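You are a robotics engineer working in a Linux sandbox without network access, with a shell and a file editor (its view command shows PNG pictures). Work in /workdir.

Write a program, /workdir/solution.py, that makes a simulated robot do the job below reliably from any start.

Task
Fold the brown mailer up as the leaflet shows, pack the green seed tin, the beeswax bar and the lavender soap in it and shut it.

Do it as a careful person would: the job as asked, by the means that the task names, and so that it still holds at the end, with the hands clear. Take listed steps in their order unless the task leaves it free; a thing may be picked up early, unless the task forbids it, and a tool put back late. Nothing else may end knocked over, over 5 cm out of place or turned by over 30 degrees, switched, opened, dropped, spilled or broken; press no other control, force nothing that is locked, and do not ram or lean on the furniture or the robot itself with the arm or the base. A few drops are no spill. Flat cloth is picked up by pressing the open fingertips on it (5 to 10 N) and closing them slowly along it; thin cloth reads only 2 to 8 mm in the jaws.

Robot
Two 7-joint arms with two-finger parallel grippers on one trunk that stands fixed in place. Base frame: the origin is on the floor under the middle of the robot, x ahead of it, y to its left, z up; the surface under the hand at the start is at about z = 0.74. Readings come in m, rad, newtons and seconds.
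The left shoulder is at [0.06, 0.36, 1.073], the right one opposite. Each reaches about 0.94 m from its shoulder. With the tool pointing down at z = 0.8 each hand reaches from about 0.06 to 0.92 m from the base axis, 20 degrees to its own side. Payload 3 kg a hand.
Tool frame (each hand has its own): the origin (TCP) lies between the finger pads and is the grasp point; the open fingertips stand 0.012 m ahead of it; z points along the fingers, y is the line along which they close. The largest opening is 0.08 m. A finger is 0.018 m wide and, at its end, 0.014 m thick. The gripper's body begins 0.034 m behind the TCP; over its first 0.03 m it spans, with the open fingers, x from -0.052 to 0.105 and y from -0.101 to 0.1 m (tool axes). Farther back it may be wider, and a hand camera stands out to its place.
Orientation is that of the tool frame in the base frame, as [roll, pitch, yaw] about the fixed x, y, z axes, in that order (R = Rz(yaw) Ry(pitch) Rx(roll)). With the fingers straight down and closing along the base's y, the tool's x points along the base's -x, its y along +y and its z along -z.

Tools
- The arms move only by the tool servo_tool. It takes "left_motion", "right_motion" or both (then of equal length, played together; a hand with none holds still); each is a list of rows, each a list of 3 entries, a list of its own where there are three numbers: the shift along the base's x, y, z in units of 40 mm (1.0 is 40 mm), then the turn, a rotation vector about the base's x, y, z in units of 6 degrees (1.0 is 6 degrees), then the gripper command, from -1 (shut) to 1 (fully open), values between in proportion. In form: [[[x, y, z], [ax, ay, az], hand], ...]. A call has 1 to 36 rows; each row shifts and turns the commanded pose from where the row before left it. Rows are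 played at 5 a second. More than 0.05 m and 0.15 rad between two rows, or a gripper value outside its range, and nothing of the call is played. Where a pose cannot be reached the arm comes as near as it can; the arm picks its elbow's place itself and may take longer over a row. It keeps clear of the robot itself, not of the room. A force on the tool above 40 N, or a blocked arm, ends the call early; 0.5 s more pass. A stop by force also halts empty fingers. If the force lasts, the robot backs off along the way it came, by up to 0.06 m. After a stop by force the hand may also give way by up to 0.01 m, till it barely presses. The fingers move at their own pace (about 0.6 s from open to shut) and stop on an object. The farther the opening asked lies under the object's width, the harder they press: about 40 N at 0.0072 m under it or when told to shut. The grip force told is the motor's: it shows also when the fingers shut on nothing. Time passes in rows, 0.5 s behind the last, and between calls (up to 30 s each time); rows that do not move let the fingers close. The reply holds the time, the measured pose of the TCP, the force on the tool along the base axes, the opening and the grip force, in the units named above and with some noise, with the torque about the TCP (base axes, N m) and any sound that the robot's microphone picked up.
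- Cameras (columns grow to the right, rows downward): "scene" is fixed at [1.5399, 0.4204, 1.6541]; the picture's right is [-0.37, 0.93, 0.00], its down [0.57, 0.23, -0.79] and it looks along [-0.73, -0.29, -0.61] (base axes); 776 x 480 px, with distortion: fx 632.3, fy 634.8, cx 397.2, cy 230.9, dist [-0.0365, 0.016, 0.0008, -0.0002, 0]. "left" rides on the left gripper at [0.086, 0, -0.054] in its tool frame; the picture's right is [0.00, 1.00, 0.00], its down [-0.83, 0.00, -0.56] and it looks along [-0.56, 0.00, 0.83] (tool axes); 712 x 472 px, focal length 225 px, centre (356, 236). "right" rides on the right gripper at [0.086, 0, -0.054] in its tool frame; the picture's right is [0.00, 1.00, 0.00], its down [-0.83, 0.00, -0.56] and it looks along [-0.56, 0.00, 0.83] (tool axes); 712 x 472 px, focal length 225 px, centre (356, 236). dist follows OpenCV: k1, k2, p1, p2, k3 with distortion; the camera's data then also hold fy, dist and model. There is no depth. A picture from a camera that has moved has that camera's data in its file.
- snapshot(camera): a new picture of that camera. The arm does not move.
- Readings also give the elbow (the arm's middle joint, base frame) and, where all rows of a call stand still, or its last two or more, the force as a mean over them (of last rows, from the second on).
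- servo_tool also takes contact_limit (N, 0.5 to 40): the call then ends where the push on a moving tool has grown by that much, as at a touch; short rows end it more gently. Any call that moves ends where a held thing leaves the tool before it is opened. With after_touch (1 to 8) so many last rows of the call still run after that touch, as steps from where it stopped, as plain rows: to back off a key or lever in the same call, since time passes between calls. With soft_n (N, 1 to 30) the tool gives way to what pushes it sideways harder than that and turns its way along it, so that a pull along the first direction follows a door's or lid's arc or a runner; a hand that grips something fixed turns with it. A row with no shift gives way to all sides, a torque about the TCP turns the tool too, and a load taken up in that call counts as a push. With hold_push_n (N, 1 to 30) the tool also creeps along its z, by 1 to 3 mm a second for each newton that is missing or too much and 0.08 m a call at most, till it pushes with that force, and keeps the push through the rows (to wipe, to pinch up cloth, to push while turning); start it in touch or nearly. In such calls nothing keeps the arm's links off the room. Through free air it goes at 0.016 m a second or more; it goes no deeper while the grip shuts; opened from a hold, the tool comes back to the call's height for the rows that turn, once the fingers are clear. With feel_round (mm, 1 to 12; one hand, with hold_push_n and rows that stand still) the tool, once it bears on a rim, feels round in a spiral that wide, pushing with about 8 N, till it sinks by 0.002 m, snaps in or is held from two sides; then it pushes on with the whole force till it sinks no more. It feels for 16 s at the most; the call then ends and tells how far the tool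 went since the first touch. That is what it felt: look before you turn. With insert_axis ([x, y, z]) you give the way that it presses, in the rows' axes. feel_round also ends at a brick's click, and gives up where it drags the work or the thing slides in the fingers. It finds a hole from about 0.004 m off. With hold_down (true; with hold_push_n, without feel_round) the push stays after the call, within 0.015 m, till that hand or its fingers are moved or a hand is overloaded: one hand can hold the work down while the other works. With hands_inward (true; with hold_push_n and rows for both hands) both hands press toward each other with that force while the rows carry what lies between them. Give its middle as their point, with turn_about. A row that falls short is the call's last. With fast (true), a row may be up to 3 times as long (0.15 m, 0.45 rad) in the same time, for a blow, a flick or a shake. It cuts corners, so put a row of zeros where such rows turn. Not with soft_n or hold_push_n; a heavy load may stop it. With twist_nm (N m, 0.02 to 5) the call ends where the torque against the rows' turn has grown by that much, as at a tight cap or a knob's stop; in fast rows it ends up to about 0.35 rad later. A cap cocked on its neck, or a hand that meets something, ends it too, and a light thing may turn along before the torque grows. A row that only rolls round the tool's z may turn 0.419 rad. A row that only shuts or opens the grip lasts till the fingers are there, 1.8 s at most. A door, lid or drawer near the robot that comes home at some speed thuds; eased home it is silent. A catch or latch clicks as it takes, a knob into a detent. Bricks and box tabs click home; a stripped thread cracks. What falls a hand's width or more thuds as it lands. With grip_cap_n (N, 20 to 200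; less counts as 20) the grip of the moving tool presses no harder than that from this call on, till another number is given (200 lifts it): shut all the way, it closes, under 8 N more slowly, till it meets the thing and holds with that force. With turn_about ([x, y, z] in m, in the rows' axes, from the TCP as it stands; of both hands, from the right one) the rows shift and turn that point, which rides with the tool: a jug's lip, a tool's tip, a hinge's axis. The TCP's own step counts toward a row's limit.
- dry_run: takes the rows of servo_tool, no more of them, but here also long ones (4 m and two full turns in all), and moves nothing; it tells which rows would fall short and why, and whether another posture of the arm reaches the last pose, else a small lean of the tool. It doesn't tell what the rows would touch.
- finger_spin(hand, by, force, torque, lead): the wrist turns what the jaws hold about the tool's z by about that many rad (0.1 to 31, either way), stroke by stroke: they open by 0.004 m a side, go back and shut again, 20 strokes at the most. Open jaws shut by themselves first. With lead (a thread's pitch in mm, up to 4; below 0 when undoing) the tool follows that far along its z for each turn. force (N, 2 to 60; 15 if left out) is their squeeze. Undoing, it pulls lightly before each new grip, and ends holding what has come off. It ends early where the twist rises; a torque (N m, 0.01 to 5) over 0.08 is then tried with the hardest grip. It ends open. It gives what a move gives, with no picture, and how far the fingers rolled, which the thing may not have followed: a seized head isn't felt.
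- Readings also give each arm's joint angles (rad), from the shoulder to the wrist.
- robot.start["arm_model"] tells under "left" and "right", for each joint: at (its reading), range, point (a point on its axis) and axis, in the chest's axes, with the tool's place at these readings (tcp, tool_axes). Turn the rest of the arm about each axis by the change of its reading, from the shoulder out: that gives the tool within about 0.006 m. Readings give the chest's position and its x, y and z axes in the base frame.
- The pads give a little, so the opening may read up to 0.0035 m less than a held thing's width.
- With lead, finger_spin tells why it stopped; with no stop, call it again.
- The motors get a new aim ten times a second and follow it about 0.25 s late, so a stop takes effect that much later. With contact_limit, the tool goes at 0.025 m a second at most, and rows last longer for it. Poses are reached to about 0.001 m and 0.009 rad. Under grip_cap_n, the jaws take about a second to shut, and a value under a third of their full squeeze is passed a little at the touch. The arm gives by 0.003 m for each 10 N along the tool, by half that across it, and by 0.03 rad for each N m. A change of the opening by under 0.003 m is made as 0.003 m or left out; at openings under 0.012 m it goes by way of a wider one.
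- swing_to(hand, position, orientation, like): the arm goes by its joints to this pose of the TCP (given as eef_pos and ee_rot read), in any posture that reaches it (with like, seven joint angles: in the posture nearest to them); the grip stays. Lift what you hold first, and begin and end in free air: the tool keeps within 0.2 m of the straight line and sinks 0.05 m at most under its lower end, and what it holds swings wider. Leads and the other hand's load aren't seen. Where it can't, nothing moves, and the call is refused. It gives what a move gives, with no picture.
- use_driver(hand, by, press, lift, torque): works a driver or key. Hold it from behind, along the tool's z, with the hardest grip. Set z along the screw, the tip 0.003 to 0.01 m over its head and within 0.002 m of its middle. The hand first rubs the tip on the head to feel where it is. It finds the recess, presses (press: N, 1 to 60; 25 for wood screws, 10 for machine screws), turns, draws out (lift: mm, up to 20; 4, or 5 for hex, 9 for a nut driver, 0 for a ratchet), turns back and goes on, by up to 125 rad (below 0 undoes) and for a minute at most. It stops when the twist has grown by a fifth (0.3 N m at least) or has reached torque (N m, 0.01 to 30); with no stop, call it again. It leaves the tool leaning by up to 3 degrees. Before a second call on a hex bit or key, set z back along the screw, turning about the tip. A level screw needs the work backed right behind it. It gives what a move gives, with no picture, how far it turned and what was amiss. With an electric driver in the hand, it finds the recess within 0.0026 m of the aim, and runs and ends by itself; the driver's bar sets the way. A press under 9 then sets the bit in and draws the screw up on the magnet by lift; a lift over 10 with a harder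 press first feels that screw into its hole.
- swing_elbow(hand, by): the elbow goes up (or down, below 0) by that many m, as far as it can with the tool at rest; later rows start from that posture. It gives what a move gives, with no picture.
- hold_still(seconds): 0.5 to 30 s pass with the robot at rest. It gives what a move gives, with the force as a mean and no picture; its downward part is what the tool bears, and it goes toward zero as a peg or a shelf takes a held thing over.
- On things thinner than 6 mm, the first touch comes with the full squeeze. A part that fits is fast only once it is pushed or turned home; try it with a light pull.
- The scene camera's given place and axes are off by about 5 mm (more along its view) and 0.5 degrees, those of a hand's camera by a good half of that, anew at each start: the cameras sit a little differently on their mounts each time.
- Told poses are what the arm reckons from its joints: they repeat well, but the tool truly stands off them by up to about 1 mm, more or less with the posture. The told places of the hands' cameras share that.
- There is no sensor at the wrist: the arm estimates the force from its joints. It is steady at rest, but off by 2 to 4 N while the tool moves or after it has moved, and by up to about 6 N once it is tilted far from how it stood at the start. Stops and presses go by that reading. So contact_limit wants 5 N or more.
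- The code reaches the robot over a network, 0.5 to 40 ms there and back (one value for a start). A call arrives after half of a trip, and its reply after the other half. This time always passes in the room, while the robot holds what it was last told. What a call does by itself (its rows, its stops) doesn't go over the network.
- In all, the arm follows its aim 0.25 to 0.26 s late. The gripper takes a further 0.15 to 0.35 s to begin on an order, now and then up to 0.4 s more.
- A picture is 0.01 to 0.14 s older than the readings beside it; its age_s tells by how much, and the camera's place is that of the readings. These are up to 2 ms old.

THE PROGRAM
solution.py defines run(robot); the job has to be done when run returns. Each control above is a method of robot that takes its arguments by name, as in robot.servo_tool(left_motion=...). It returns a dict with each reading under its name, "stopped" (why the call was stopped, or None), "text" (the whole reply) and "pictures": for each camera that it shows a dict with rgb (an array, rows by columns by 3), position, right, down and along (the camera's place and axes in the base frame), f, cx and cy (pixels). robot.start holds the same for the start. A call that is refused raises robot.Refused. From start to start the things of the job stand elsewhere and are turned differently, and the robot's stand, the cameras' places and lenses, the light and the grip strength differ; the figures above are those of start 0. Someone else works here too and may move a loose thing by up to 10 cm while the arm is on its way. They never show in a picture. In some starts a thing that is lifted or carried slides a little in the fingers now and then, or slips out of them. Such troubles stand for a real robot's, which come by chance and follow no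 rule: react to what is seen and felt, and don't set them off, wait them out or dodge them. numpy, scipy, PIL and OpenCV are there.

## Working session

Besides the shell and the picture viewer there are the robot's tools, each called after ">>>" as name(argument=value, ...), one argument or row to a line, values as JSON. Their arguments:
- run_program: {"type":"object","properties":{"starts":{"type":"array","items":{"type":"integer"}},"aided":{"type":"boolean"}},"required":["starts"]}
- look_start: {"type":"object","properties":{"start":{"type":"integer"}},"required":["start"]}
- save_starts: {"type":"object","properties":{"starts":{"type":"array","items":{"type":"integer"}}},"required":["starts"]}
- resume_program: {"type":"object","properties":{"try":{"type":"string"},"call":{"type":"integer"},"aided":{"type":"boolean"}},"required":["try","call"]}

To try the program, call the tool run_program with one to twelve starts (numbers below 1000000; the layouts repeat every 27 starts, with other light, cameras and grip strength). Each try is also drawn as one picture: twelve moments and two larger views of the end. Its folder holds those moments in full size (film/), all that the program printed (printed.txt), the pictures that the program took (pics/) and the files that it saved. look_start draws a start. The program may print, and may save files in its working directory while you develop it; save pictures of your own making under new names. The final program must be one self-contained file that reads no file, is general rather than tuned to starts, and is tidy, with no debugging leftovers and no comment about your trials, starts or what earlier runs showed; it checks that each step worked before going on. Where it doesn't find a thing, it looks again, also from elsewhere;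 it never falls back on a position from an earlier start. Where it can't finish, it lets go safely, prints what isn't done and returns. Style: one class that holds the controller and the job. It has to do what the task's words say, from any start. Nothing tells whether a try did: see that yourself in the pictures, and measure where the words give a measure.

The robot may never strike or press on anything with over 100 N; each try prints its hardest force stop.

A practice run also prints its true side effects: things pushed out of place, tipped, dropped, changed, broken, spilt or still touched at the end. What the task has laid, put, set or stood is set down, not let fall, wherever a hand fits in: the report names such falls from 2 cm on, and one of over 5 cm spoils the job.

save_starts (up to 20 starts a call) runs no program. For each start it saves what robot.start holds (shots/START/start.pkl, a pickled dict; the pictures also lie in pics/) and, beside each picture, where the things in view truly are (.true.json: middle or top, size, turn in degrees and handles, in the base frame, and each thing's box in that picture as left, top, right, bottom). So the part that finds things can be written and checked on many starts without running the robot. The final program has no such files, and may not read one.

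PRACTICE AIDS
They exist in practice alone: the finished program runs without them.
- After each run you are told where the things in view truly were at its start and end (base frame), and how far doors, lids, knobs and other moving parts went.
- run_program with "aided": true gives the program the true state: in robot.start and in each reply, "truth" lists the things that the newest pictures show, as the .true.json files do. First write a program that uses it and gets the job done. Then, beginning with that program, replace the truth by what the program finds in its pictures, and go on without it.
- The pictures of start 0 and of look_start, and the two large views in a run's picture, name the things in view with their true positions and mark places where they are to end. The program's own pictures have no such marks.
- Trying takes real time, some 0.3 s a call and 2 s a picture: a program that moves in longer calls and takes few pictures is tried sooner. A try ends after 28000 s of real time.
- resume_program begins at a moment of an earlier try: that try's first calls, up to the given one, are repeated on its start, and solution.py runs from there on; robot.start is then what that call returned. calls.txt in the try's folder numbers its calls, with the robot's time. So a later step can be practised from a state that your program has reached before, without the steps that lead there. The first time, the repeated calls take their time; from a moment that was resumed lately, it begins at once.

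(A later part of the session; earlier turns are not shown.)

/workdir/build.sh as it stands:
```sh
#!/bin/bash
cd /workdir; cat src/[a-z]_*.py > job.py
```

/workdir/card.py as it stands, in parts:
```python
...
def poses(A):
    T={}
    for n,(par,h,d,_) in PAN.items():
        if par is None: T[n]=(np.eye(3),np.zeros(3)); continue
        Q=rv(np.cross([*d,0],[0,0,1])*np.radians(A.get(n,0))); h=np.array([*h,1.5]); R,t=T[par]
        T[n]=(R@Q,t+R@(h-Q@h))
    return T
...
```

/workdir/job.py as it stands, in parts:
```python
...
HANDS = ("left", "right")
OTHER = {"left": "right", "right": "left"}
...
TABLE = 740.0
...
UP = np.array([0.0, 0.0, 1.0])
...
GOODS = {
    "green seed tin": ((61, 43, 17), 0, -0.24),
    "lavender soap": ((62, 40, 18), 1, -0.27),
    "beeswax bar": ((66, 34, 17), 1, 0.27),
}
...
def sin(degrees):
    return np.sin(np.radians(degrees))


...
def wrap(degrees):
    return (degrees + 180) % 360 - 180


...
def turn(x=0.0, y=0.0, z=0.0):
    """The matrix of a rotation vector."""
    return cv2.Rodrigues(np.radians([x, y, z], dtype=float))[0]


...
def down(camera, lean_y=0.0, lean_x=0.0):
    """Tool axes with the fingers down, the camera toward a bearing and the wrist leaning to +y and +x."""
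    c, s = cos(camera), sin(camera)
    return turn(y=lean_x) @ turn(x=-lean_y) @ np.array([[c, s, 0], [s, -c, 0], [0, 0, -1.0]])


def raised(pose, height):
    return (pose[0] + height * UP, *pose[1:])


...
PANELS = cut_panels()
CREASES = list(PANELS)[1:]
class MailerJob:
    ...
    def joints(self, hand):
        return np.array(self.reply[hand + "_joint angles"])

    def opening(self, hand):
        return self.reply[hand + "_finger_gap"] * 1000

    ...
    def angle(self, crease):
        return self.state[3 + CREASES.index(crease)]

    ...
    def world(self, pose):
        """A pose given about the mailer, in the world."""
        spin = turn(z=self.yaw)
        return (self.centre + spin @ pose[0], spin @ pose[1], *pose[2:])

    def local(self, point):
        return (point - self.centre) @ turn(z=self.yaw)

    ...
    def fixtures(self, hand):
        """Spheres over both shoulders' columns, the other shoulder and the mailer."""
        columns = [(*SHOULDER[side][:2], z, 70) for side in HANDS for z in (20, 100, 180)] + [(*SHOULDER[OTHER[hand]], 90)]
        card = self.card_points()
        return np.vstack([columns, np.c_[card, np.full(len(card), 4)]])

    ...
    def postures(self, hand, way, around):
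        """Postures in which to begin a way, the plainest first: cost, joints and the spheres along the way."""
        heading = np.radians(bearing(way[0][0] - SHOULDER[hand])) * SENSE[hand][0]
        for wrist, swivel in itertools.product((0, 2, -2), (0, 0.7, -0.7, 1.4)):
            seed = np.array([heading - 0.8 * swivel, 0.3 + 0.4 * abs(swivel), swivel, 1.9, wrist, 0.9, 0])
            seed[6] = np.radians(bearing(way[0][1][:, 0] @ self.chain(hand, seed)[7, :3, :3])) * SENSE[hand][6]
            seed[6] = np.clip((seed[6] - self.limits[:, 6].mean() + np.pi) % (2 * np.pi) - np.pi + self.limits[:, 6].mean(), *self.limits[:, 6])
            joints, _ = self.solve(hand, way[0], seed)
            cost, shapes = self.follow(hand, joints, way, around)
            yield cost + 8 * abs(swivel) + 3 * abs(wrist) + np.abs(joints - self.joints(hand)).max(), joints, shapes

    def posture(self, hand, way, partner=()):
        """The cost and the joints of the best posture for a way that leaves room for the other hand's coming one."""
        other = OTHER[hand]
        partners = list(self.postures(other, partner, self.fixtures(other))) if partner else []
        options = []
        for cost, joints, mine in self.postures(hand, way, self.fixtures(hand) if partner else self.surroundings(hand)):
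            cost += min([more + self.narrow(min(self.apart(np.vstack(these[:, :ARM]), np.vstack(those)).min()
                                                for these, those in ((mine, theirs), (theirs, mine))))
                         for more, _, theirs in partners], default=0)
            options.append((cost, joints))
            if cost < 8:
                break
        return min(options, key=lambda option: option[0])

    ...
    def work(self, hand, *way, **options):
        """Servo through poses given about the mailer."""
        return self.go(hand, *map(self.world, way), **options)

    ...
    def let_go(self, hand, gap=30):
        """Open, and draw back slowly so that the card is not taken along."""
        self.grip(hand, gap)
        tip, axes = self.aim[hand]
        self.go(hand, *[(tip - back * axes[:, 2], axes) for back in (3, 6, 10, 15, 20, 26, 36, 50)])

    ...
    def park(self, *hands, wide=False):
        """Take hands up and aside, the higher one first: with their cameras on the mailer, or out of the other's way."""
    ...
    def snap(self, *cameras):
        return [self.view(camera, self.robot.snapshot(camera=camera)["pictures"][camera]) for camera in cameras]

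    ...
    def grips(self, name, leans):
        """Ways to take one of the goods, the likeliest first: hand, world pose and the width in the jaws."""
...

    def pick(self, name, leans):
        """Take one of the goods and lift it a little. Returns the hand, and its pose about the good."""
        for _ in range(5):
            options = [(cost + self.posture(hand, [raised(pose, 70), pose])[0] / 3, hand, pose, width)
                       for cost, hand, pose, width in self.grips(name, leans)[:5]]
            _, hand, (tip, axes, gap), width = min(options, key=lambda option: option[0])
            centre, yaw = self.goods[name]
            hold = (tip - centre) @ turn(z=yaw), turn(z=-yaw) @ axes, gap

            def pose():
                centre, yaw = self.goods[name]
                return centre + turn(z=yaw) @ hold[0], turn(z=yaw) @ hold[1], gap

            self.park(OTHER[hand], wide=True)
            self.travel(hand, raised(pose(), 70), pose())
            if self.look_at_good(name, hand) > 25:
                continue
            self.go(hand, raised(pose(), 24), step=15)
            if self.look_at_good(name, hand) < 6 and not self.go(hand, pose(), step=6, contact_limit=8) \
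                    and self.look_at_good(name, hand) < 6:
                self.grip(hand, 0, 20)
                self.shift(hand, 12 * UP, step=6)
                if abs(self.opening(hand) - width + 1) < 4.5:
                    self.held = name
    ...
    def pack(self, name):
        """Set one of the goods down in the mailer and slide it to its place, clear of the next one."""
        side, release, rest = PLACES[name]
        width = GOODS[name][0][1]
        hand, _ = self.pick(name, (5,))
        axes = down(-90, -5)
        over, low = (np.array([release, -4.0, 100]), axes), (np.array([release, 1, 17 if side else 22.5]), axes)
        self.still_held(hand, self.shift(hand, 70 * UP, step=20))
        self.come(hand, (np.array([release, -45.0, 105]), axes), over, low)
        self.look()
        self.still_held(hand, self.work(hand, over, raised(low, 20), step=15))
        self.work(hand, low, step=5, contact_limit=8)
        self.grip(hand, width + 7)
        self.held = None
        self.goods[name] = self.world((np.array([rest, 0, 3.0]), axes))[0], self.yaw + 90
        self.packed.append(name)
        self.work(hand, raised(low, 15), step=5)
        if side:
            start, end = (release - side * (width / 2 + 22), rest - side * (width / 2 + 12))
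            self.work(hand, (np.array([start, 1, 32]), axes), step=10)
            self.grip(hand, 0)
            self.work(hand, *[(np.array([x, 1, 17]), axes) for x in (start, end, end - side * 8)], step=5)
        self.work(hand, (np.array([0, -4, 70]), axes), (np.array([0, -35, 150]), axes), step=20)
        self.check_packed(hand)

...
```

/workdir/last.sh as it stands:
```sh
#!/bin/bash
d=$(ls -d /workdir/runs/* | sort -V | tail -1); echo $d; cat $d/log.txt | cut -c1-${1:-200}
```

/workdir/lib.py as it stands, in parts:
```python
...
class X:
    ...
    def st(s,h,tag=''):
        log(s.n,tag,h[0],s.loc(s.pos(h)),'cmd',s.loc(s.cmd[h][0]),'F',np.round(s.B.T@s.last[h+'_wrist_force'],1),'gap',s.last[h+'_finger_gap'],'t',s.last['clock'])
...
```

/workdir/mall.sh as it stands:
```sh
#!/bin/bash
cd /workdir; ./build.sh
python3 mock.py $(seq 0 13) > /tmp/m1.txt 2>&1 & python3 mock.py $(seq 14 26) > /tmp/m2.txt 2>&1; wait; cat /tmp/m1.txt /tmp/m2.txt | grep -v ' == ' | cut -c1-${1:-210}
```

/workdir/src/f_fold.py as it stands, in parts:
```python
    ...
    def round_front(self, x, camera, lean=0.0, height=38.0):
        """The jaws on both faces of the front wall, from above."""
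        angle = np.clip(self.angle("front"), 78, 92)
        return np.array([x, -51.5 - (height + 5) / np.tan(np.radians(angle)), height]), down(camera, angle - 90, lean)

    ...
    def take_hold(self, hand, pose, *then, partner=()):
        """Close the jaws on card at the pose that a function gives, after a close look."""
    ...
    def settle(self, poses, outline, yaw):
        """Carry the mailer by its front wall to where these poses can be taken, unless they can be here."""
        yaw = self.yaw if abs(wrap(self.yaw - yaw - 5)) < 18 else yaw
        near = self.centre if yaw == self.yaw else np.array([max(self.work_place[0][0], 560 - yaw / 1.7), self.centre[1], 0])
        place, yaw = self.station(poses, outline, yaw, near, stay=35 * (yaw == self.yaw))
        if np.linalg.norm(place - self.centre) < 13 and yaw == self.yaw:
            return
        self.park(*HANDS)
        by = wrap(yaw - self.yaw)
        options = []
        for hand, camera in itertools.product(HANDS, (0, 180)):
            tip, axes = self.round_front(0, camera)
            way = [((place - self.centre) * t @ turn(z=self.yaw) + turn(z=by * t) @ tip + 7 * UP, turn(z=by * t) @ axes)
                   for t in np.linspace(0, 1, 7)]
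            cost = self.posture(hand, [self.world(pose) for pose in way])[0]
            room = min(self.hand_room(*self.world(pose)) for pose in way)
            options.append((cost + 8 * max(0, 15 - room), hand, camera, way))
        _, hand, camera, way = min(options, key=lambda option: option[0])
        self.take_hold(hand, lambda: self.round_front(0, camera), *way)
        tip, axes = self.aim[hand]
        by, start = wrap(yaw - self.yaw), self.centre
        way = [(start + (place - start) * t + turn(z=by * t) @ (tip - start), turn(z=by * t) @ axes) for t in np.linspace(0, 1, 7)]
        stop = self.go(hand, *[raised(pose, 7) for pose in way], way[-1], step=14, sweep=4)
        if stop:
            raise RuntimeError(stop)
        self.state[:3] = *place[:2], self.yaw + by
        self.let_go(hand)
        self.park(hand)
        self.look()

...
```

```bash
cd /workdir && python3 - <<'EOF'
p='/workdir/src/e_goods.py'; s=open(p).read()
s=s.replace('''    def pick(self, name, leans):
        """Take one of the goods and lift it a little. Returns the hand, and its pose about the good."""
        for _ in range(5):
            options = [(cost + self.posture(hand, [raised(pose, 70), pose])[0] / 3, hand, pose, width)
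                       for cost, hand, pose, width in self.grips(name, leans)[:5]]
''','''    def pick(self, name, leans, then=()):
        """Take one of the goods with a hand that can then take these poses. Returns it, and its pose about the good."""
        later = {hand: min(option[0] for option in self.postures(hand, then, self.fixtures(hand))) if then else 0 for hand in HANDS}
        for _ in range(5):
            options = [(cost + (later[hand] + min(option[0] for option in self.postures(hand, [raised(pose, 70), pose], self.fixtures(hand)))) / 3,
                        hand, pose, width) for cost, hand, pose, width in self.grips(name, leans)[:6]]
''')
s=s.replace('''        hand, _ = self.pick(name, (5,))
        axes = down(-90, -5)
        over, low = (np.array([release, -4.0, 100]), axes), (np.array([release, 1, 17 if side else 22.5]), axes)
''','''        axes = down(-90, -5)
        over, low = (np.array([release, -4.0, 100]), axes), (np.array([release, 1, 17 if side else 22.5]), axes)
        hand, _ = self.pick(name, (5,), [self.world(raised(over, 50)), self.world(low)])
''')
open(p,'w').write(s)
p='/workdir/src/b_core.py'; s=open(p).read()
s=s.replace('''    def posture(self, hand, way, partner=()):''','''    def effort(self, hand, way):
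        """The cost of a way in its best posture, with the other arm out of the way."""
        return min(option[0] for option in self.postures(hand, way, self.fixtures(hand)))

    def posture(self, hand, way, partner=()):''')
s=s.replace('''            yield cost + 8 * abs(swivel) + 3 * abs(wrist) + np.abs(joints - self.joints(hand)).max(), joints, shapes
''','''            cost += 8 * abs(swivel) + 3 * abs(wrist) + np.abs(joints - self.joints(hand)).max()
            yield cost, joints, shapes
''')
open(p,'w').write(s)
p='/workdir/src/e_goods.py'; s=open(p).read()
s=s.replace("min(option[0] for option in self.postures(hand, then, self.fixtures(hand))) if then","self.effort(hand, then) if then").replace('''(cost + (later[hand] + min(option[0] for option in self.postures(hand, [raised(pose, 70), pose], self.fixtures(hand)))) / 3,
                        hand, pose, width) for cost''','''(cost + (later[hand] + self.effort(hand, [raised(pose, 70), pose])) / 3, hand, pose, width)
                       for cost''')
open(p,'w').write(s)
EOF
cat > dev_tail.py <<'EOF'


# ======================================================================= development harness
import builtins, pickle, time, os, traceback, glob
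np.set_printoptions(precision=1, suppress=True, linewidth=220)
NAMES = {"front": "front wall", "back": "back wall", "lid": "lid", "tuck": "tuck flap"}
for _s, _w in ((1, "right"), (-1, "left")):
    for _k, _n in (("front ear", "front ear"), ("back ear", "back ear"), ("outer", "outer wall"), ("top", "wall top"), ("inner", "inner wall"), ("wing", "lid wing")):
        NAMES[_k, _s] = f"{_w} {_n}"
SHORT = {k: "".join(w[0] for w in n.split()) if n != "lid" else n for k, n in NAMES.items()}
def log(*a):
    with open("log.txt", "a") as f: builtins.print(*a, file=f)
def where():
    f = sys._getframe(); o = []
    while f:
        if f.f_code.co_name in vars(MailerJob) and f.f_code.co_name not in ("move", "go", "work", "come", "attempt", "run", "shift", "snap", "track"): o.append(f"{f.f_code.co_name}:{f.f_lineno}")
        f = f.f_back
    return "<".join(o[:3])
class Proxy:
    def __init__(s, robot):
        s.r = robot; s.start = robot.start; s.Refused = robot.Refused; s.n = 0; s.T = {}; s.job = None; s.take(robot.start); s.pics = []
    def take(s, o):
        for t in o.get("truth") or []: s.T[t["name"]] = t
    def __getattr__(s, name):
        def call(**kw):
            try: o = getattr(s.r, name)(**kw)
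            except s.Refused as e:
                s.n += 1; log(s.n, "REFUSED", name, str(e)[:200], where()); raise
            s.n += 1; s.take(o); j = s.job
            if name == "snapshot": s.pics.append((kw["camera"], o["pictures"][kw["camera"]])); return o
            old, j.reply = j.reply, o
            hands = [h for h in HANDS if h + "_motion" in kw or kw.get("hand") == h] or HANDS
            txt = " | ".join(f"{h[0]} {j.local(j.pose(h)[0])} e{j.local(j.pose(h)[0]) - j.local(j.aim[h][0]) if name != 'swing_to' else ''} F{np.array(o[h + '_wrist_force']) @ turn(z=j.yaw)} g{j.opening(h):.1f}" for h in hands)
            j.reply = old
            extra = [l for l in o["text"].split("\n") if "heard" in l]
            log(f"  {s.n} {o['clock']:.0f}s {where()} {txt} {s.brief()}", *extra, "STOP " + o["stopped"][:110] if o["stopped"] else "")
            return o
        return call
    last = {}
    def brief(s, full=False):
        if "brown mailer" not in s.T: return ""
        m = s.T["brown mailer"]; now = {SHORT[k]: s.T["brown mailer " + n]["now"] for k, n in NAMES.items() if "brown mailer " + n in s.T}
        now.update(x=m["centre"][0] * 1000, y=m["centre"][1] * 1000, yaw=m["yaw"], tilt=m["tilt"])
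        ch = {k: v for k, v in now.items() if abs(v - s.last.get(k, 0)) > 1.4 or full and abs(v) > 1.4}; s.last = {**s.last, **ch}
        return " ".join(f"{k}={v:.0f}" for k, v in ch.items())
class Dev(MailerJob):
    def true_state(s):
        T = s.robot.T; st = s.state.copy()
        if "brown mailer" in T:
            m = T["brown mailer"]; st[:3] = *np.array(m["centre"][:2]) * 1000, s.yaw + wrap(m["yaw"] - s.yaw)
            piv = [(T["brown mailer " + NAMES[k]]["pivot"], PANELS[k][1]) for k in ("front", "back", ("outer", 1), ("outer", -1)) if "brown mailer " + NAMES[k] in T]
            if len(piv) == 4 and m["tilt"] < 2:
                W, L = (np.array([p[i][:2] for p in piv], float) for i in (0, 1)); W *= 1000
                st[:2] = (W.mean(0) * 4 + st[:2]) / 5; W -= W.mean(0)
                st[2] += 0.6 * wrap(np.degrees(np.arctan2((L[:, 0] * W[:, 1] - L[:, 1] * W[:, 0]).sum(), (L * W).sum())) - st[2])
        for i, k in enumerate(CREASES):
            if "brown mailer " + NAMES[k] in T: st[3 + i] = T["brown mailer " + NAMES[k]]["now"]
        return st
    def dump(s, kind, **more):
        r = s.robot; pics, r.pics = r.pics, []
        keep = {k: v for k, v in s.reply.items() if k.startswith(("left", "right"))}
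        for _, p in pics: p["jpg"] = cv2.imencode(".png", p["rgb"])[1]
        pickle.dump(dict(kind=kind, where=where(), pics=[(c, {k: v for k, v in p.items() if k != "rgb"}) for c, p in pics], reply=keep, state=s.state.copy(),
                         true=s.true_state(), T=dict(r.T), goods=dict(s.goods), packed=list(s.packed), held=s.held, mounts=dict(s.mounts), wood=dict(s.wood), **more), open(f"d{r.n + s.base:04}_{kind}.pkl", "wb"))
    def true_good(s, name):
        t = s.robot.T[name]; return np.array([t["centre"][0] * 1000, t["centre"][1] * 1000, 3.0 * (name in s.packed)]), t["yaw"]
    def view(s, camera, picture):
        v = super().view(camera, picture)
        if s.siding is None: s.surveyed.append((camera, picture, {k: v for k, v in s.reply.items() if k.startswith(("left", "right"))}))
        return v
    def calibrate(s, views):
        pickle.dump(dict(views=s.surveyed, state=s.state.copy(), true=s.true_state(), T=dict(s.robot.T)), open("survey.pkl", "wb")); s.robot.pics = []
        if "calib" in TRUTH: s.state = s.true_state()
        else: super().calibrate(views); log("  CALIB", s.mounts, "err", (s.state - s.true_state())[:3])
    def find_goods(s, views):
        if "goods" in TRUTH: s.goods = {n: s.true_good(n) for n in GOODS}
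        else: super().find_goods(views)
        log("  goods", s.goods, "leaflet", s.leaflet, s.robot.T.get("mailer leaflet", {}).get("centre"))
    def track(s, views, creases):
        s.dump("look", creases=creases); was = s.state.copy(); true = s.true_state()
        if "track" in TRUTH: s.state = true
        else: t = time.time(); super().track(views, creases); log(f"  TRACK {time.time() - t:.1f}s", s.state[:3], " ".join(f"{SHORT[k]}={s.angle(k):.0f}" for k in CREASES if abs(s.angle(k)) > 3),
                                                                "ERR", (s.state - true)[:3], " ".join(f"{SHORT[k]}={e:.0f}" for k, e in zip(CREASES, (s.state - true)[3:]) if abs(e) > 2.5) if s.robot.T else "")
        log(f"  {s.robot.n} LOOK {where()} moved {(s.state - was)[:3]}")
    def look_at_good(s, name, hand):
        if "goods" not in TRUTH:
            was = dict(s.goods); d = super().look_at_good(name, hand); s.dump("good", name=name, hand=hand, was=was)
            log(f"  {s.robot.n} GOOD {name} {s.goods[name][0]} {s.goods[name][1]:.0f} moved {d:.1f}", *(("ERR", s.goods[name][0] - s.true_good(name)[0], wrap(2 * (s.goods[name][1] - s.true_good(name)[1])) / 2) if name in s.robot.T else ())); return d
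        s.snap(hand); s.dump("good", name=name, hand=hand, was=dict(s.goods)); was, were = s.goods[name]; c, y = s.true_good(name)
        s.goods[name] = c, were + wrap(2 * (y - were)) / 2; d = np.linalg.norm(c - was) + 30 * abs(sin(y - were))
        log(f"  {s.robot.n} GOOD {name} {c} {y} tilt {s.robot.T[name]['tilt']} moved {d:.1f}"); return d
    def check_packed(s, hand):
        if "goods" not in TRUTH: super().check_packed(hand)
        else: s.snap(hand, "scene")
        s.dump("packed", hand=hand)
        log("  PACKED", s.packed, *[f"{s.local(np.array(s.robot.T[n]['centre']) * 1000 - TABLE * UP)} {wrap(s.robot.T[n]['yaw'] - s.yaw):.0f} t{s.robot.T[n]['tilt']}" for n in s.packed if n in s.robot.T])
    def attempt(s, name, work, done):
        s.index += 1
        if s.index < s.first: return True
        if s.index > LAST: return False
        keep = {k: v for k, v in vars(s).items() if k not in ("robot", "reply", "surveyed", "first", "base")}
        pickle.dump((keep, s.robot.T, s.robot.n + s.base), open(f"step{s.index:02}.pkl", "wb"))
        t = time.time(); log(f"== step {s.index} {name} at call {s.robot.n + s.base}")
        tries = [0]
        def logged():
            tries[0] += 1
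            if tries[0] > TRIES: raise SystemExit
            try: work()
            except Exception as e: log("TROUBLE", repr(e)[:200], "<".join(f"{f.name}:{f.lineno}" for f in traceback.extract_tb(e.__traceback__)[:0:-1])); raise
            finally: log(f"-- {name}: {s.robot.brief(True)} est {s.state}")
        try: ok = super().attempt(name, logged, done)
        except SystemExit: ok = False
        log(f"== {'ok' if ok else 'FAILED'} {name} tries {tries[0]} real {time.time() - t:.0f}s"); return ok
import sys
def run(robot):
    p = Proxy(robot); j = Dev(p); p.job = j; j.surveyed = []; j.index = -1; j.first = 0; j.base = 0
    if RESUME:
        keep, T, j.base = pickle.load(open(glob.glob(f"/workdir/runs/{RESUME[0]:03}_*/step{RESUME[1]:02}.pkl")[0], "rb")); vars(j).update(keep); p.T = {**T, **p.T}
        j.first, j.index = RESUME[1], -1
    try: j.run()
    except Exception: log(traceback.format_exc()); raise
EOF
cat > mkdev.sh <<'EOF'
#!/bin/bash
# usage: mkdev.sh "truth parts" resume last tries
cd /workdir; ./build.sh; cat job.py dev_tail.py > solution.py
echo "TRUTH='${1}'.split(); RESUME=${2:-None}; LAST=${3:-99}; TRIES=${4:-4}" >> solution.py; python3 -c "import solution"
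EOF
chmod +x mkdev.sh; ./mkdev.sh "calib goods track" None 99 2; python3 mock.py 7 15 25 | grep -v lw6
```

```text
 7 == calls 404 looks 56 robot 969s cpu 23s
15 folding a wing         [ 613.  207. -100.] c16 1s joint=1[r6 fold_wing:1349]
15 shutting the lid       [548. 123.   0.] c10 1s arms=-10[Lwrist-Rbox let_go:421<settle:1008<shut:1379] FAIL no free way for the left hand travel:458<park:471<settle:1009<shut:1379 NOTDONE
15 == calls 371 looks 51 robot 898s cpu 16s
25 laying the blank out   [560. 220.   0.] c18 1s arms=0[Lwrist-Rfinger travel:447<lay_out:1046]
25 shutting the lid       [524. 136.   0.] c40 2s room=-3[shut:1400] miss=-3[take_hold:968<settle:1000<shut:1379]
25 == calls 431 looks 60 robot 1009s cpu 23s
```

```bash
cd /workdir && python3 - <<'EOF'
p='/workdir/src/f_fold.py'; s=open(p).read()
s=s.replace('''        self.park(*HANDS)
        by = wrap(yaw - self.yaw)
''','''        by = wrap(yaw - self.yaw)
''').replace("cost = self.posture(hand, [self.world(pose) for pose in way])[0]\n","cost = self.effort(hand, [self.world(pose) for pose in way])\n").replace('''        self.take_hold(hand, lambda: self.round_front(0, camera), *way)
''','''        self.park(OTHER[hand], wide=True)
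        self.take_hold(hand, lambda: self.round_front(0, camera), *way)
''').replace('''        self.let_go(hand)
        self.park(hand)
''','''        self.let_go(hand)
        self.park(*HANDS)
''')
open(p,'w').write(s)
EOF
./mkdev.sh "calib goods track" None 99 2; python3 mock.py 15 14 | grep -v lw6
```

```text
15 folding a wing         [ 613.  207. -100.] c16 1s joint=1[r6 fold_wing:1349]
15 == calls 405 looks 54 robot 977s cpu 21s
14 == calls 389 looks 52 robot 952s cpu 22s
```

>>> run_program(
  starts=[14],
  aided=true,
)

```text
start 14: the program ran to its end; ended at 378 s after 264 calls; force stops 1, the hardest at 40 N; side effects: swap leaflet on the floor; swap box left inner is still touched; picture: runs/062_start14/film.png
truly, at the start (base frame, m): brown mailer middle [0.621, -0.043, 0.742], turned 172.0 degrees; green seed tin middle [0.871, 0.072, 0.748], turned 52.0 degrees; brown mailer inside top [0.621, -0.047, 0.743], turned 172.0 degrees; beeswax bar middle [0.893, -0.077, 0.748], turned 81.0 degrees; lavender soap middle [0.347, -0.061, 0.749], turned -107.0 degrees; mailer leaflet middle [0.632, -0.403, 0.873], turned 174.0 degrees; brown mailer front wall middle [0.633, 0.037, 0.742], turned to 0.0 degrees (shut 90.0, open 0.0); brown mailer right front ear middle [0.522, 0.052, 0.742], turned to -0.0 degrees (shut 90.0, open 0.0); brown mailer tuck flap middle [0.587, -0.275, 0.742], turned to -0.0 degrees (shut 90.0, open 0.0); brown mailer right lid wing middle [0.496, -0.186, 0.742], turned to 0.0 degrees (shut 90.0, open 0.0); brown mailer left front ear middle [0.744, 0.019, 0.742], turned to -0.0 degrees (shut 90.0, open 0.0); brown mailer lid middle [0.598, -0.201, 0.742], turned to 0.0 degrees (shut 90.0,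 open 0.0); brown mailer right back ear middle [0.499, -0.105, 0.741], turned to 0.0 degrees (shut 90.0, open 0.0); brown mailer back wall middle [0.61, -0.123, 0.741], turned to 0.0 degrees (shut 90.0, open 0.0); brown mailer left lid wing middle [0.7, -0.216, 0.742], turned to 0.0 degrees (shut 90.0, open 0.0); brown mailer right outer wall middle [0.5, -0.025, 0.742], turned to -0.0 degrees (shut 90.0, open 0.0)
truly, at the end (base frame, m): brown mailer middle [0.323, -0.443, 0.743], turned -38.0 degrees; green seed tin middle [0.315, 0.13, 0.748], turned -128.0 degrees; brown mailer inside top [0.326, -0.44, 0.745], turned -38.0 degrees; beeswax bar middle [0.3, -0.11, 0.748], turned 80.0 degrees; lavender soap middle [0.347, -0.185, 0.749], turned -107.0 degrees; brown mailer left lid wing middle [0.318, -0.281, 0.824], turned to 0.3 degrees (shut 90.0, open 0.0); brown mailer tuck flap middle [0.431, -0.304, 0.879], turned to -0.1 degrees (shut 90.0, open 0.0); brown mailer lid middle [0.4, -0.344, 0.824], turned to -0.1 degrees (shut 90.0, open 0.0); brown mailer left back ear middle [0.277, -0.319, 0.765], turned to 0.3 degrees (shut 90.0, open 0.0); brown mailer left wall top middle [0.201, -0.349, 0.744], turned to -0.9 degrees (shut 90.0, open 0.0); brown mailer left inner wall middle [0.176, -0.329, 0.743], turned to -1.1 degrees (shut 90.0, open 0.0); brown mailer left outer wall middle [0.226, -0.368, 0.743], turned to 0.2 degrees (shut 90.0, open 0.0); brown mailer back wall middle [0.367, -0.387, 0.767], turned to 45.0 degrees (shut 90.0, open 0.0); brown mailer front wall middle [0.278, -0.502, 0.76], turned to 41.0 degrees (shut 90.0, open 0.0); brown mailer right front ear middle [0.367, -0.57, 0.759], turned to 0.0 degrees (shut 90.0, open 0.0);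 brown mailer left front ear middle [0.19, -0.432, 0.759], turned to -0.1 degrees (shut 90.0, open 0.0)
truly, parts that move: brown mailer front wall turns from 90 (shut) to 0 (open) degrees: 0 at the start, 0 to 133.1 on the way, 41 at the end; brown mailer right front ear turns from 90 (shut) to 0 (open) degrees: -0 at the start, -0 to -0 on the way, 0 at the end; brown mailer tuck flap turns from 90 (shut) to 0 (open) degrees: -0 at the start, -0.2 to -0 on the way, -0.1 at the end; brown mailer right lid wing turns from 90 (shut) to 0 (open) degrees: 0 at the start, 0 to 1.4 on the way, 1.3 at the end; brown mailer left front ear turns from 90 (shut) to 0 (open) degrees: -0 at the start, -0.1 to -0 on the way, -0.1 at the end; brown mailer lid turns from 90 (shut) to 0 (open) degrees: 0 at the start, -0.1 to 0.9 on the way, -0.1 at the end; brown mailer right back ear turns from 90 (shut) to 0 (open) degrees: 0 at the start, 0 to 0.6 on the way, 0.6 at the end; brown mailer back wall turns from 90 (shut) to 0 (open) degrees: 0 at the start, 0 to 92.3 on the way, 45 at the end
laying the blank out: stopped in row 34 (right hand): the force on the tool passed its limit at 40 N (the readings are from after the stop); the commanded pose is now the measured one
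standing both walls up: the left hand fell short
standing both walls up: no free way for the right hand
getting clear: no free way for the right hand
getting clear: no free way for the right hand
getting clear: no free way for the right hand
Not done: standing both walls up, folding the ears in, folding the ears in, locking a side wall, locking a side wall, folding a wing, folding a wing, folding the tuck flap, packing the lavender soap, packing the green seed tin, packing the beeswax bar, shutting the lid
```

```bash
cd /workdir; ./last.sh 215 | sed 's/  */ /g; s/\[ /[/g' | head -150
```

```text
/workdir/runs/062_start14
== step 0 finding the things at call 0
 1 1s survey:1444 l [645.3 258.3 330.8] e[-0.2 -0.1 0.8] F[-0.2 1.6 -1.4] g80.0 | r [511.3 -268.9 330. ] e[0. 0.3 0. ] F[0.6 -0.1 -1.2] g80.0 x=621 y=-43 yaw=172 
 2 5s survey:1455 l [218.2 -121. 329.2] e[0.8 -0.1 -0.8] F[-0.7 1. -2.5] g80.0 | r [158.3 254.6 329.6] e[0.3 0.2 -0.4] F[0.3 -0.4 -1.5] g80.0 
 6 8s survey:1455 l [-10.9 -157.1 330.3] e[0.6 0.1 0.3] F[1.2 -0.5 0.2] g80.0 | r [-70.1 218.3 330. ] e[0.8 0.2 0. ] F[2.4 0.1 -1.1] g80.0 
 goods {'green seed tin': (array([871., 72., 0.]), 52.0), 'lavender soap': (array([347., -61., 0.]), -107.0), 'beeswax bar': (array([893., -77., 0.]), 81.0)} leaflet (array([644., -306., 0.]), 174) [0.63
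-- finding the things: x=621 y=-43 yaw=172 est [621.4 -42.8 171.8 0. 0. 0. -0. -0. 0. -0. 0. 0. 0. -0. 0. -0. 0. 0. 0. ]
== ok finding the things tries 1 real 18s
== step 1 making room at call 9
 10 18s travel:447<park:471<pick:776 l [159.8 -403.6 329.9] e F[-0.8 -0.1 -0.5] g80.0 
 11 21s travel:447<pick:777<clear_table:816 r [268.8 57.4 76.7] e F[1.8 -0.4 0.3] g80.0 
 12 22s travel:456<pick:777<clear_table:816 r [269.1 57.5 76.6] e[0.1 0.4 0.2] F[1.5 -0.5 0.3] g61.9 
 13 GOOD lavender soap [347. -61. 0.] -107.0 tilt 0 moved 0.0
 14 24s pick:780<clear_table:816 r [268.9 56.5 29.8] e[-0.1 -0.6 -0.6] F[2.8 -0.2 1.5] g61.9 
 15 GOOD lavender soap [347. -61. 0.] -107.0 tilt 0 moved 0.0
 16 25s pick:781<clear_table:816 r [269.1 57.2 5.9] e[0.1 0.1 -0.5] F[2.1 -1.4 1. ] g61.9 
 17 GOOD lavender soap [347. -61. 0.] -107.0 tilt 0 moved 0.0
 18 27s grip:400<pick:783<clear_table:816 r [269. 57.2 5.9] e[0. 0.1 -0.5] F[2.9 -1.1 5.2] g39.3 
 19 28s pick:784<clear_table:816 r [269.3 57. 18.2] e[0.3 -0.1 -0.2] F[2.3 -2.7 -3.2] g39.3 
 20 32s clear_table:826 r [250.7 180.8 16. ] e[0.5 0.1 -0.4] F[1.9 -0.9 0.7] g39.3 
 21 34s set_down:805<clear_table:828 r [250.7 180.4 5.6] e[0.5 -0.3 1.6] F[2.9 -0.4 7.5] g39.3 STOP stopped in row 4 (right hand): the force on the tool changed by as much as was asked; the commanded pose no
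 22 35s grip:400<set_down:806<clear_table:828 r [250.7 180.4 5.6] e[0. 0. 0.] F[1. -1.9 2.8] g55.5 
 23 36s set_down:808<clear_table:828 r [250.9 180.8 65.6] e[0.2 0.4 0. ] F[1.6 -0.4 -0.7] g55.5 
 24 GOOD lavender soap [347. -185. 0.] -107.0 tilt 0 moved 1.4
 25 39s travel:447<park:471<pick:776 r [52.4 348.1 329.9] e F[3.2 -1. 0.9] g55.5 
 26 44s travel:447<pick:777<clear_table:816 l [-233.8 -147.6 79.8] e F[0.4 -0.5 0. ] g80.0 
 27 GOOD green seed tin [871. 72. 0.] 52.0 tilt 0 moved 0.0
 28 45s pick:780<clear_table:816 l [-233.5 -147.4 33.1] e[0.1 0.1 -0.3] F[-0.6 -1.4 2. ] g80.0 
 29 GOOD green seed tin [871. 72. 0.] 52.0 tilt 0 moved 0.0
 30 46s pick:781<clear_table:816 l [-232.8 -147.9 8.9] e[0.8 -0.3 -0.5] F[0.6 -0.1 2.7] g80.0 
 31 GOOD green seed tin [871. 72. 0.] 52.0 tilt 0 moved 0.0
 32 48s grip:400<pick:783<clear_table:816 l [-232.7 -147.6 8.5] e[0.9 -0.1 -0.9] F[0.3 -0.3 2.7] g60.4 
 33 49s pick:784<clear_table:816 l [-233. -147.8 21. ] e[0.6 -0.3 -0.4] F[-1.6 -1.3 -0.8] g60.4 
 34 59s clear_table:826 l [251. -96.9 45.3] e[-78.9 32.3 25.9] F[-0.7 -1.2 -2.5] g60.4 
 35 60s clear_table:826 l [329.9 -129.3 19.3] e[0.1 -0.1 -0.1] F[1.1 -0.5 -0.6] g60.4 
 36 62s set_down:805<clear_table:828 l [330. -129.8 9.3] e[0.2 -0.6 2.3] F[0.8 -0.2 1.4] g60.4 STOP stopped in row 4 (left hand): the force on the tool changed by as much as was asked; the commanded pose 
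 37 63s grip:400<set_down:806<clear_table:828 l [330.1 -129.9 9.2] e[0.1 -0.1 -0.1] F[1. 0. 1.3] g76.6 
 38 64s set_down:808<clear_table:828 l [329.6 -129.6 69.6] e[-0.4 0.3 0.3] F[0. -0.2 -3.4] g76.6 
 39 GOOD green seed tin [315. 130. 0.] -128.0 tilt 0 moved 1.0
 40 68s travel:447<park:471<pick:776 l [160.4 -404.2 329.9] e F[0.4 -0.7 -3.2] g76.6 
 41 72s travel:447<pick:777<clear_table:816 r [-268.4 -4.1 80.7] e F[-2.1 -2.2 -0.9] g55.5 
 42 73s travel:456<pick:777<clear_table:816 r [-268. -5.6 78.3] e[0.1 -0.6 -1.1] F[-1.9 -1.6 -0.4] g80.0 
 43 GOOD beeswax bar [893. -77. 0.] 81.0 tilt 0 moved 0.0
 44 74s pick:780<clear_table:816 r [-267.4 -5.2 32.9] e[0.7 -0.3 -0.5] F[-1.5 -0.9 2. ] g80.0 
 45 GOOD beeswax bar [893. -77. 0.] 81.0 tilt 0 moved 0.0
 46 76s pick:781<clear_table:816 r [-267.7 -5.6 8.9] e[0.3 -0.6 -0.5] F[-1.3 -1.9 1.3] g80.0 
 47 GOOD beeswax bar [893. -77. 0.] 81.0 tilt 0 moved 0.0
 48 78s grip:400<pick:783<clear_table:816 r [-267.6 -5.6 8.6] e[0.5 -0.6 -0.8] F[-1.2 -2.7 0.8] g65.5 
 49 78s pick:784<clear_table:816 r [-267.2 -5.3 20.2] e[0.8 -0.4 -1.3] F[-1.8 -2.4 -0.9] g65.5 
 50 80s clear_table:824 r [-267.5 -5.4 44.5] e[0.5 -0.5 -1. ] F[-2.2 -2.1 0. ] g65.5 
 51 81s travel:447<clear_table:825 r [-268.1 -4.4 45.8] e F[-0.8 -1.5 -1.2] g65.5 
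 52 88s clear_table:826 r [315.2 112.7 18.7] e[1. 0.5 -0.7] F[0.9 -1.1 -0.8] g65.4 
 53 89s set_down:805<clear_table:828 r [314.5 112.3 8.7] e[0.3 0.1 1.7] F[1.6 -1.6 -0.1] g65.5 STOP stopped in row 4 (right hand): the force on the tool changed by as much as was asked; the commanded pose now l
 54 90s grip:400<set_down:806<clear_table:828 r [314.5 112.3 8.7] e[0. 0. 0.] F[1.6 -1.6 0.3] g80.0 
 55 92s set_down:808<clear_table:828 r [315.5 112.7 68.7] e[1. 0.4 -0. ] F[-1.4 -0.7 -1.5] g80.0 
 56 GOOD beeswax bar [300. -110. 0.] 80.0 tilt 0 moved 0.5
-- making room: x=621 y=-43 yaw=172 est [621.4 -42.8 171.8 0. 0. 0. -0. -0. 0. -0. 0. 0. 0. -0. 0. -0. 0. 0. 0. ]
== ok making room tries 1 real 91s
== step 2 laying the blank out at call 56
 57 93s travel:447<park:471<lay_out:1044 l [133.3 -213. 300. ] e F[1.1 -0.2 0.3] g76.6 
 58 97s travel:447<lay_out:1046 r [0.1 37.6 72.8] e F[1.5 -1.1 -1.3] g80.0 
 59 98s travel:456<lay_out:1046 r [0.1 36.3 73.7] e[0.1 -0.7 0.7] F[1.3 0.1 -0.7] g0.0 
 62 LOOK look:694<lay_out:1047 moved [0. 0. 0.]
 63 100s lay_out:1048 r [-0.4 36. 9.6] e[-0.4 -1. 0.6] F[1.5 0.3 1.4] g0.0 
 64 101s press:408<lay_out:1049 r [0.7 36. 3.6] e[0.7 -1. -5.4] F[0.2 0.8 1.2] g0.0 
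 65 105s lay_out:1052 r [71.6 -36.1 3.5] e[-1.1 -1.7 -5.5] F[-0.1 0.4 8.7] g0.0 x=581 y=19 
 68 LOOK look:694<lay_out:1054 moved [15.3 -12. 0. ]
 69 107s lift_off:414<lay_out:1043 r [23.4 19.7 60.1] e[1.2 -0.4 -1.3] F[0.9 -0.5 1.6] g0.0 
 70 108s travel:447<park:471<lay_out:1044 l [92.8 -219.2 300. ] e F[-0.1 1.6 -1.3] g76.6 
 71 109s travel:447<lay_out:1046 r [0. 37. 73.1] e F[1.1 -0.1 -0.5] g0.0 
 74 LOOK look:694<lay_out:1047 moved [-0.2 0.2 0.1]
 75 111s lay_out:1048 r [-0.1 37.6 9. ] e[-0.1 0.6 0. ] F[2.9 0. 0.4] g0.0 
 76 112s press:408<lay_out:1049 r [-0.4 35.9 3.4] e[-0.4 -1.1 -5.6] F[5.5 1.2 6.5] g0.0 
 77 113s lay_out:1052 r [15.8 25.9 3.6] e[-2.5 -0.5 -5.4] F[-2.2 0.2 6. ] g0.0 x=568 y=30 
 80 LOOK look:694<lay_out:1054 moved [2.4 -0.6 -0.1]
 81 117s travel:447<push_round:1090<lay_out:1056 l [160.1 -74.1 150.3] e F[0. -1.4 -1.3] g76.6 
 82 119s travel:456<push_round:1090<lay_out:1056 l [160.3 -74.5 51.1] e[0. -0.5 -0.1] F[-0.7 0.6 -0.9] g0.0 
 83 127s push_round:1091<lay_out:1056 l [-67.6 -133.4 1.1] e[101.2 -75.9 -90.1] F[0.7 0.1 -1.4] g0.0 x=604 y=-7 yaw=120 
 84 132s push_round:1091<lay_out:1056 l [-168.5 -57.2 91. ] e[0.3 0.3 -0.2] F[2.1 -1. -1.2] g0.0 
 87 LOOK look:694<push_round:1093<lay_out:1056 moved [15.3 19.3 65.5]
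 88 134s lift_off:414<lay_out:1043 r [24.4 38.8 58.2] e[-0. 0.5 -3.1] F[1.9 0.7 -1.3] g0.0 
 89 136s travel:445<park:471<lay_out:1044 l [-9.3 -153.9 350.4] e[0. 1.1 0.4] F[1.6 -0.9 -0.8] g0.0 
 90 139s travel:447<park:471<lay_out:1044 l [240.8 -42.7 350.6] e F[-0. -2.2 -0.6] g0.0 
 91 140s travel:456<park:471<lay_out:1044 l [241.8 -42.8 299.7] e[0.6 -0. -0.3] F[0.6 -0.5 0.3] g0.0 
 92 141s travel:447<lay_out:1046 r [0.1 37.3 73.8] e F[0.5 2.1 0.7] g0.0 
 95 LOOK look:694<lay_out:1047 moved [-0.4 0. 0. ]
 96 143s lay_out:1048 r [-0.6 37.3 8.1] e[-0.6 0.3 -0.9] F[-0.3 0.1 1.7] g0.0 
 97 144s press:408<lay_out:1049 r [0. 36.2 3.5] e[0. -0.8 -5.5] F[0. 1. 4.4] g0.0 
 98 146s lay_out:1052 r [24.8 36.6 3.5] e[-0.3 -0.8 -5.5] F[-2.9 2.3 4.8] g0.0 x=598 y=5 
 101 LOOK look:694<lay_out:1054 moved [6.2 -7.6 0. ]
 102 149s travel:447<push_round:1090<lay_out:1056 l [195.4 71. 51.5] e F[0.5 -0.9 -0.7] g0.0 
 103 156s push_round:1091<lay_out:1056 l [93.2 -126.8 1.8] e[96.6 21.3 -89.4] F[1.4 -0.7 -1.3] g0.0 x=606 y=-51 yaw=55 STOP stopped in row 34 (right hand): the force on the tool passed its limit at 40 N (th
TROUBLE RuntimeError('stopped in row 34 (right hand): the force on the tool passed its limit at 40 N (the readings are from after the stop); the commanded pose is now the measured one') move:381<go:388<push_round:10
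-- laying the blank out: x=606 y=-51 yaw=55 est [598.2 5.2 120.2 0. 0. 0. -0. 0. 0. 0. -0. -0. 0. 0. 0. 0. 0. 0. 0. ]
 104 156s grip:400<let_go:419<recover:1470 r [12.1 36.4 3.6] e[0.3 -0.4 0. ] F[0.2 0.1 -0.5] g0.0 
 105 159s let_go:421<recover:1470 r [6.4 39.9 52.8] e[0.3 -0.3 -0.3] F[0.9 1.3 0.2] g0.0 
 106 160s recover:1471 r [6. 40. 103.] e[-0.1 -0.2 -0.1] F[2.2 1.2 -2. ] g0.0 
 107 161s grip:400<let_go:419<recover:1470 l [94. -127.1 1.2] e[0.1 0.1 0.2] F[-0.3 0.5 -0.1] g0.0 
 108 163s let_go:421<recover:1470 l [94.2 -127.5 51.3] e[0.1 -0.3 0.3] F[1.1 0.2 -2.3] g0.0 
 109 164s recover:1471 l [94.4 -127.5 101.2] e[0.3 -0.3 0.2] F[1.7 -0.6 -0.8] g0.0 
 112 LOOK look:694<recover:1472 moved [7.6 -56.6 -65.2]
 113 166s travel:447<park:471<recover:1473 r [-238. -61.6 300.3] e F[1. 2.3 1.6] g0.0 
 114 168s travel:447<park:471<recover:1473 l [139.5 202.1 299.7] e F[0.1 0.8 -1. ] g0.0 
 117 LOOK look:694<recover:1474 moved [0. 0. -0.]
 118 171s travel:447<lay_out:1046 r [-0.3 37.2 73.1] e F[-1.6 0.2 1.2] g0.0 
 121 LOOK look:694<lay_out:1047 moved [0. 0. 0.]
 122 173s lay_out:1048 r [-0.1 36.1 8.8] e[-0.1 -0.9 -0.2] F[-0.1 1.4 2.3] g0.0 
 123 174s press:408<lay_out:1049 r [0.6 36.2 4.4] e[0.6 -0.8 -4.6] F[-0. 1.4 1.9] g0.0 
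 124 176s lay_out:1052 r [13.3 65.9 3.5] e[1.1 -0.5 -5.5] F[-0.5 -0.3 5.8] g0.0 x=597 y=-34 
 127 LOOK look:694<lay_out:1054 moved [6.7 -7. -0.3]
 128 178s travel:447<push_round:1090<lay_out:1056 l [195.2 69.7 51.2] e F[0.6 2.1 1.5] g0.0 
 129 185s push_round:1091<lay_out:1056 l [166.6 -54.8 91.2] e[-0.2 -0.8 0. ] F[1.4 -0. -3. ] g0.0 x=583 y=-57 yaw=25 
 132 LOOK look:694<push_round:1093<lay_out:1056 moved [14.1 -6.7 9.5]
 133 187s lift_off:414<lay_out:1043 r [1. 59.3 59.6] e[-0.2 -0.2 -1.9] F[0.4 0.2 0.9] g0.0 
 134 188s travel:445<park:471<lay_out:1044 l [195.3 50.4 260.2] e[1. -0.4 0.2] F[-0.6 0.9 -1.8] g0.0 
 135 191s travel:447<park:471<lay_out:1044 l [40.5 235.1 300.1] e F[1.6 1.7 -0.1] g0.0 
 136 192s travel:447<lay_out:1046 r [0.2 37.2 73.3] e F[-1.3 3.7 0.5] g0.0 
 139 LOOK look:694<lay_out:1047 moved [-0.2 0. -0.1]
 140 194s lay_out:1048 r [-0.5 36.6 8.8] e[-0.5 -0.4 -0.2] F[1.2 1.1 0.4] g0.0 
 141 195s press:408<lay_out:1049 r [0.1 38.1 3.5] e[0.1 1.1 -5.5] F[-0.6 -1.1 6.6] g0.2 
 142 196s lay_out:1052 r [1.8 58.5 3.5] e[0.5 0.2 -5.5] F[0.7 -2.5 4.6] g0.0 x=577 y=-41 
 145 LOOK look:694<lay_out:1054 moved [1.7 -1.5 -0.4]
 146 199s travel:447<push_round:1090<lay_out:1056 l [-104. 223.8 51.2] e F[-0.1 1.6 0.6] g0.0 
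 147 204s push_round:1091<lay_out:1056 l [-20.7 252.3 91.7] e[-0.5 0.9 0.5] F[-1. 0.5 -1.9] g0.0 x=568 y=-46 yaw=3 
 150 LOOK look:694<push_round:1093<lay_out:1056 moved [7.8 -1.6 3.2]
 151 206s lift_off:414<lay_out:1058 r [-7.2 43. 58.5] e[-0.7 -0.4 -3. ] F[-2.1 0.3 -0.7] g0.0 
 152 207s travel:447<park:471<lay_out:1059 l [-47.2 233. 300.5] e F[-1.2 -0.2 -1.6] g0.0 
 153 210s travel:447<park:471<lay_out:1059 r [-72.3 -226. 300.3] e F[0. 2. 0.4] g0.0 
 156 LOOK look:694<lay_out:1060 moved [0. 0. 0.]
-- laying the blank out: x=568 y=-46 yaw=3 est [568. -46.4 3.2 0. 0. 0. -0.2 0. 0.1 0. -0. 0. 0. 0. 0.1 0. -0. 0. 0.1]
== ok laying the blank out tries 2 real 199s
== step 3 raising the front wall at call 156
 157 213s travel:447<pin:1100<fold_front:1115 l [-24.4 12. 91. ] e F[-0.7 1. 2. ] g0.0 
 160 LOOK look:694<pin:1101<fold_front:1115 moved [0. 0. 0.]
 161 214s pin:1102<fold_front:1115 l [-24.8 12.4 11.2] e[0.2 0.4 0.2] F[-0.7 0.6 1.7] g0.0 
 162 216s press:408<pin:1103<fold_front:1115 l [-25.5 9. 5.6] e[-0.5 -3. -5.4] F[-1.1 2.1 3.7] g0.0 
 163 217s press:408<pin:1105<fold_front:1115 l [-24.4 7.4 5.2] e[0.6 -4.6 -5.8] F[-2.8 6.2 16.6] g0.0 y=-48 
 164 220s travel:447<fold_front:1117 r [30.1 -128.8 60.9] e F[0. 0.5 0.9] g0.0 x=570 
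 167 LOOK look:694<fold_front:1118 moved [1.6 -2. 0.1]
 168 222s fold_front:1119 r [29.6 -129.7 0.6] e[-0.4 -0.2 -0.2] F[-0.6 1.9 0.7] g0.0 
 169 226s fold_front:1120 r [30.9 -116.4 24.9] e[0.9 -5. -0.6] F[0.3 -7.4 -1.6] g0.0 fw=24 
 170 230s wait:403<fold_front:1121 l [-25.6 9.8 5.1] e[0.9 -4.3 -5.9] F[-3.3 7.2 18.1] g0.0 | r [31. -116.3 25.1] e[1. -4.9 -0.4] F[0.4 -7.3 -1.2] g0.0 
 171 233s fold_front:1122 r [29.8 -133.2 52.2] e[-0.2 -0.5 -0.2] F[-2.3 1.1 0.6] g0.0 fw=10 
 172 236s travel:447<fold_front:1128 r [29.6 -130.5 52.3] e F[-0.4 -0.3 -0.7] g0.0 
 173 237s fold_front:1129 r [30.4 -131.7 1.9] e[0.4 -0.2 -0. ] F[-2.5 -0.5 1.4] g0.0 
 174 245s fold_front:1130 r [31. -28.1 30.3] e[1. 0.1 1.6] F[-2.2 -2.4 4.7] g0.2 fw=133 y=-46 yaw=5 
 175 251s wait:403<fold_front:1131 l [-24.9 10. 5.2] e[1.5 -4.1 -5.8] F[-2.2 6.4 17.5] g0.0 | r [31. -28.1 30.2] e[1. 0.1 1.5] F[-1.7 -2. 4.2] g0.2 
 176 254s fold_front:1132 r [30.1 -107. 74.3] e[0.1 -0.1 -0.3] F[-0.1 -0.2 -1.7] g0.0 fw=78 
 177 256s lift_off:414<fold_front:1134 l [-26.9 11.2 74.8] e[-1.9 -1.6 -7.8] F[1. 1.8 -1. ] g0.0 
 178 258s travel:447<park:471<fold_front:1135 l [-46.9 233.1 300.5] e F[0.2 1.1 -1.3] g0.0 
```

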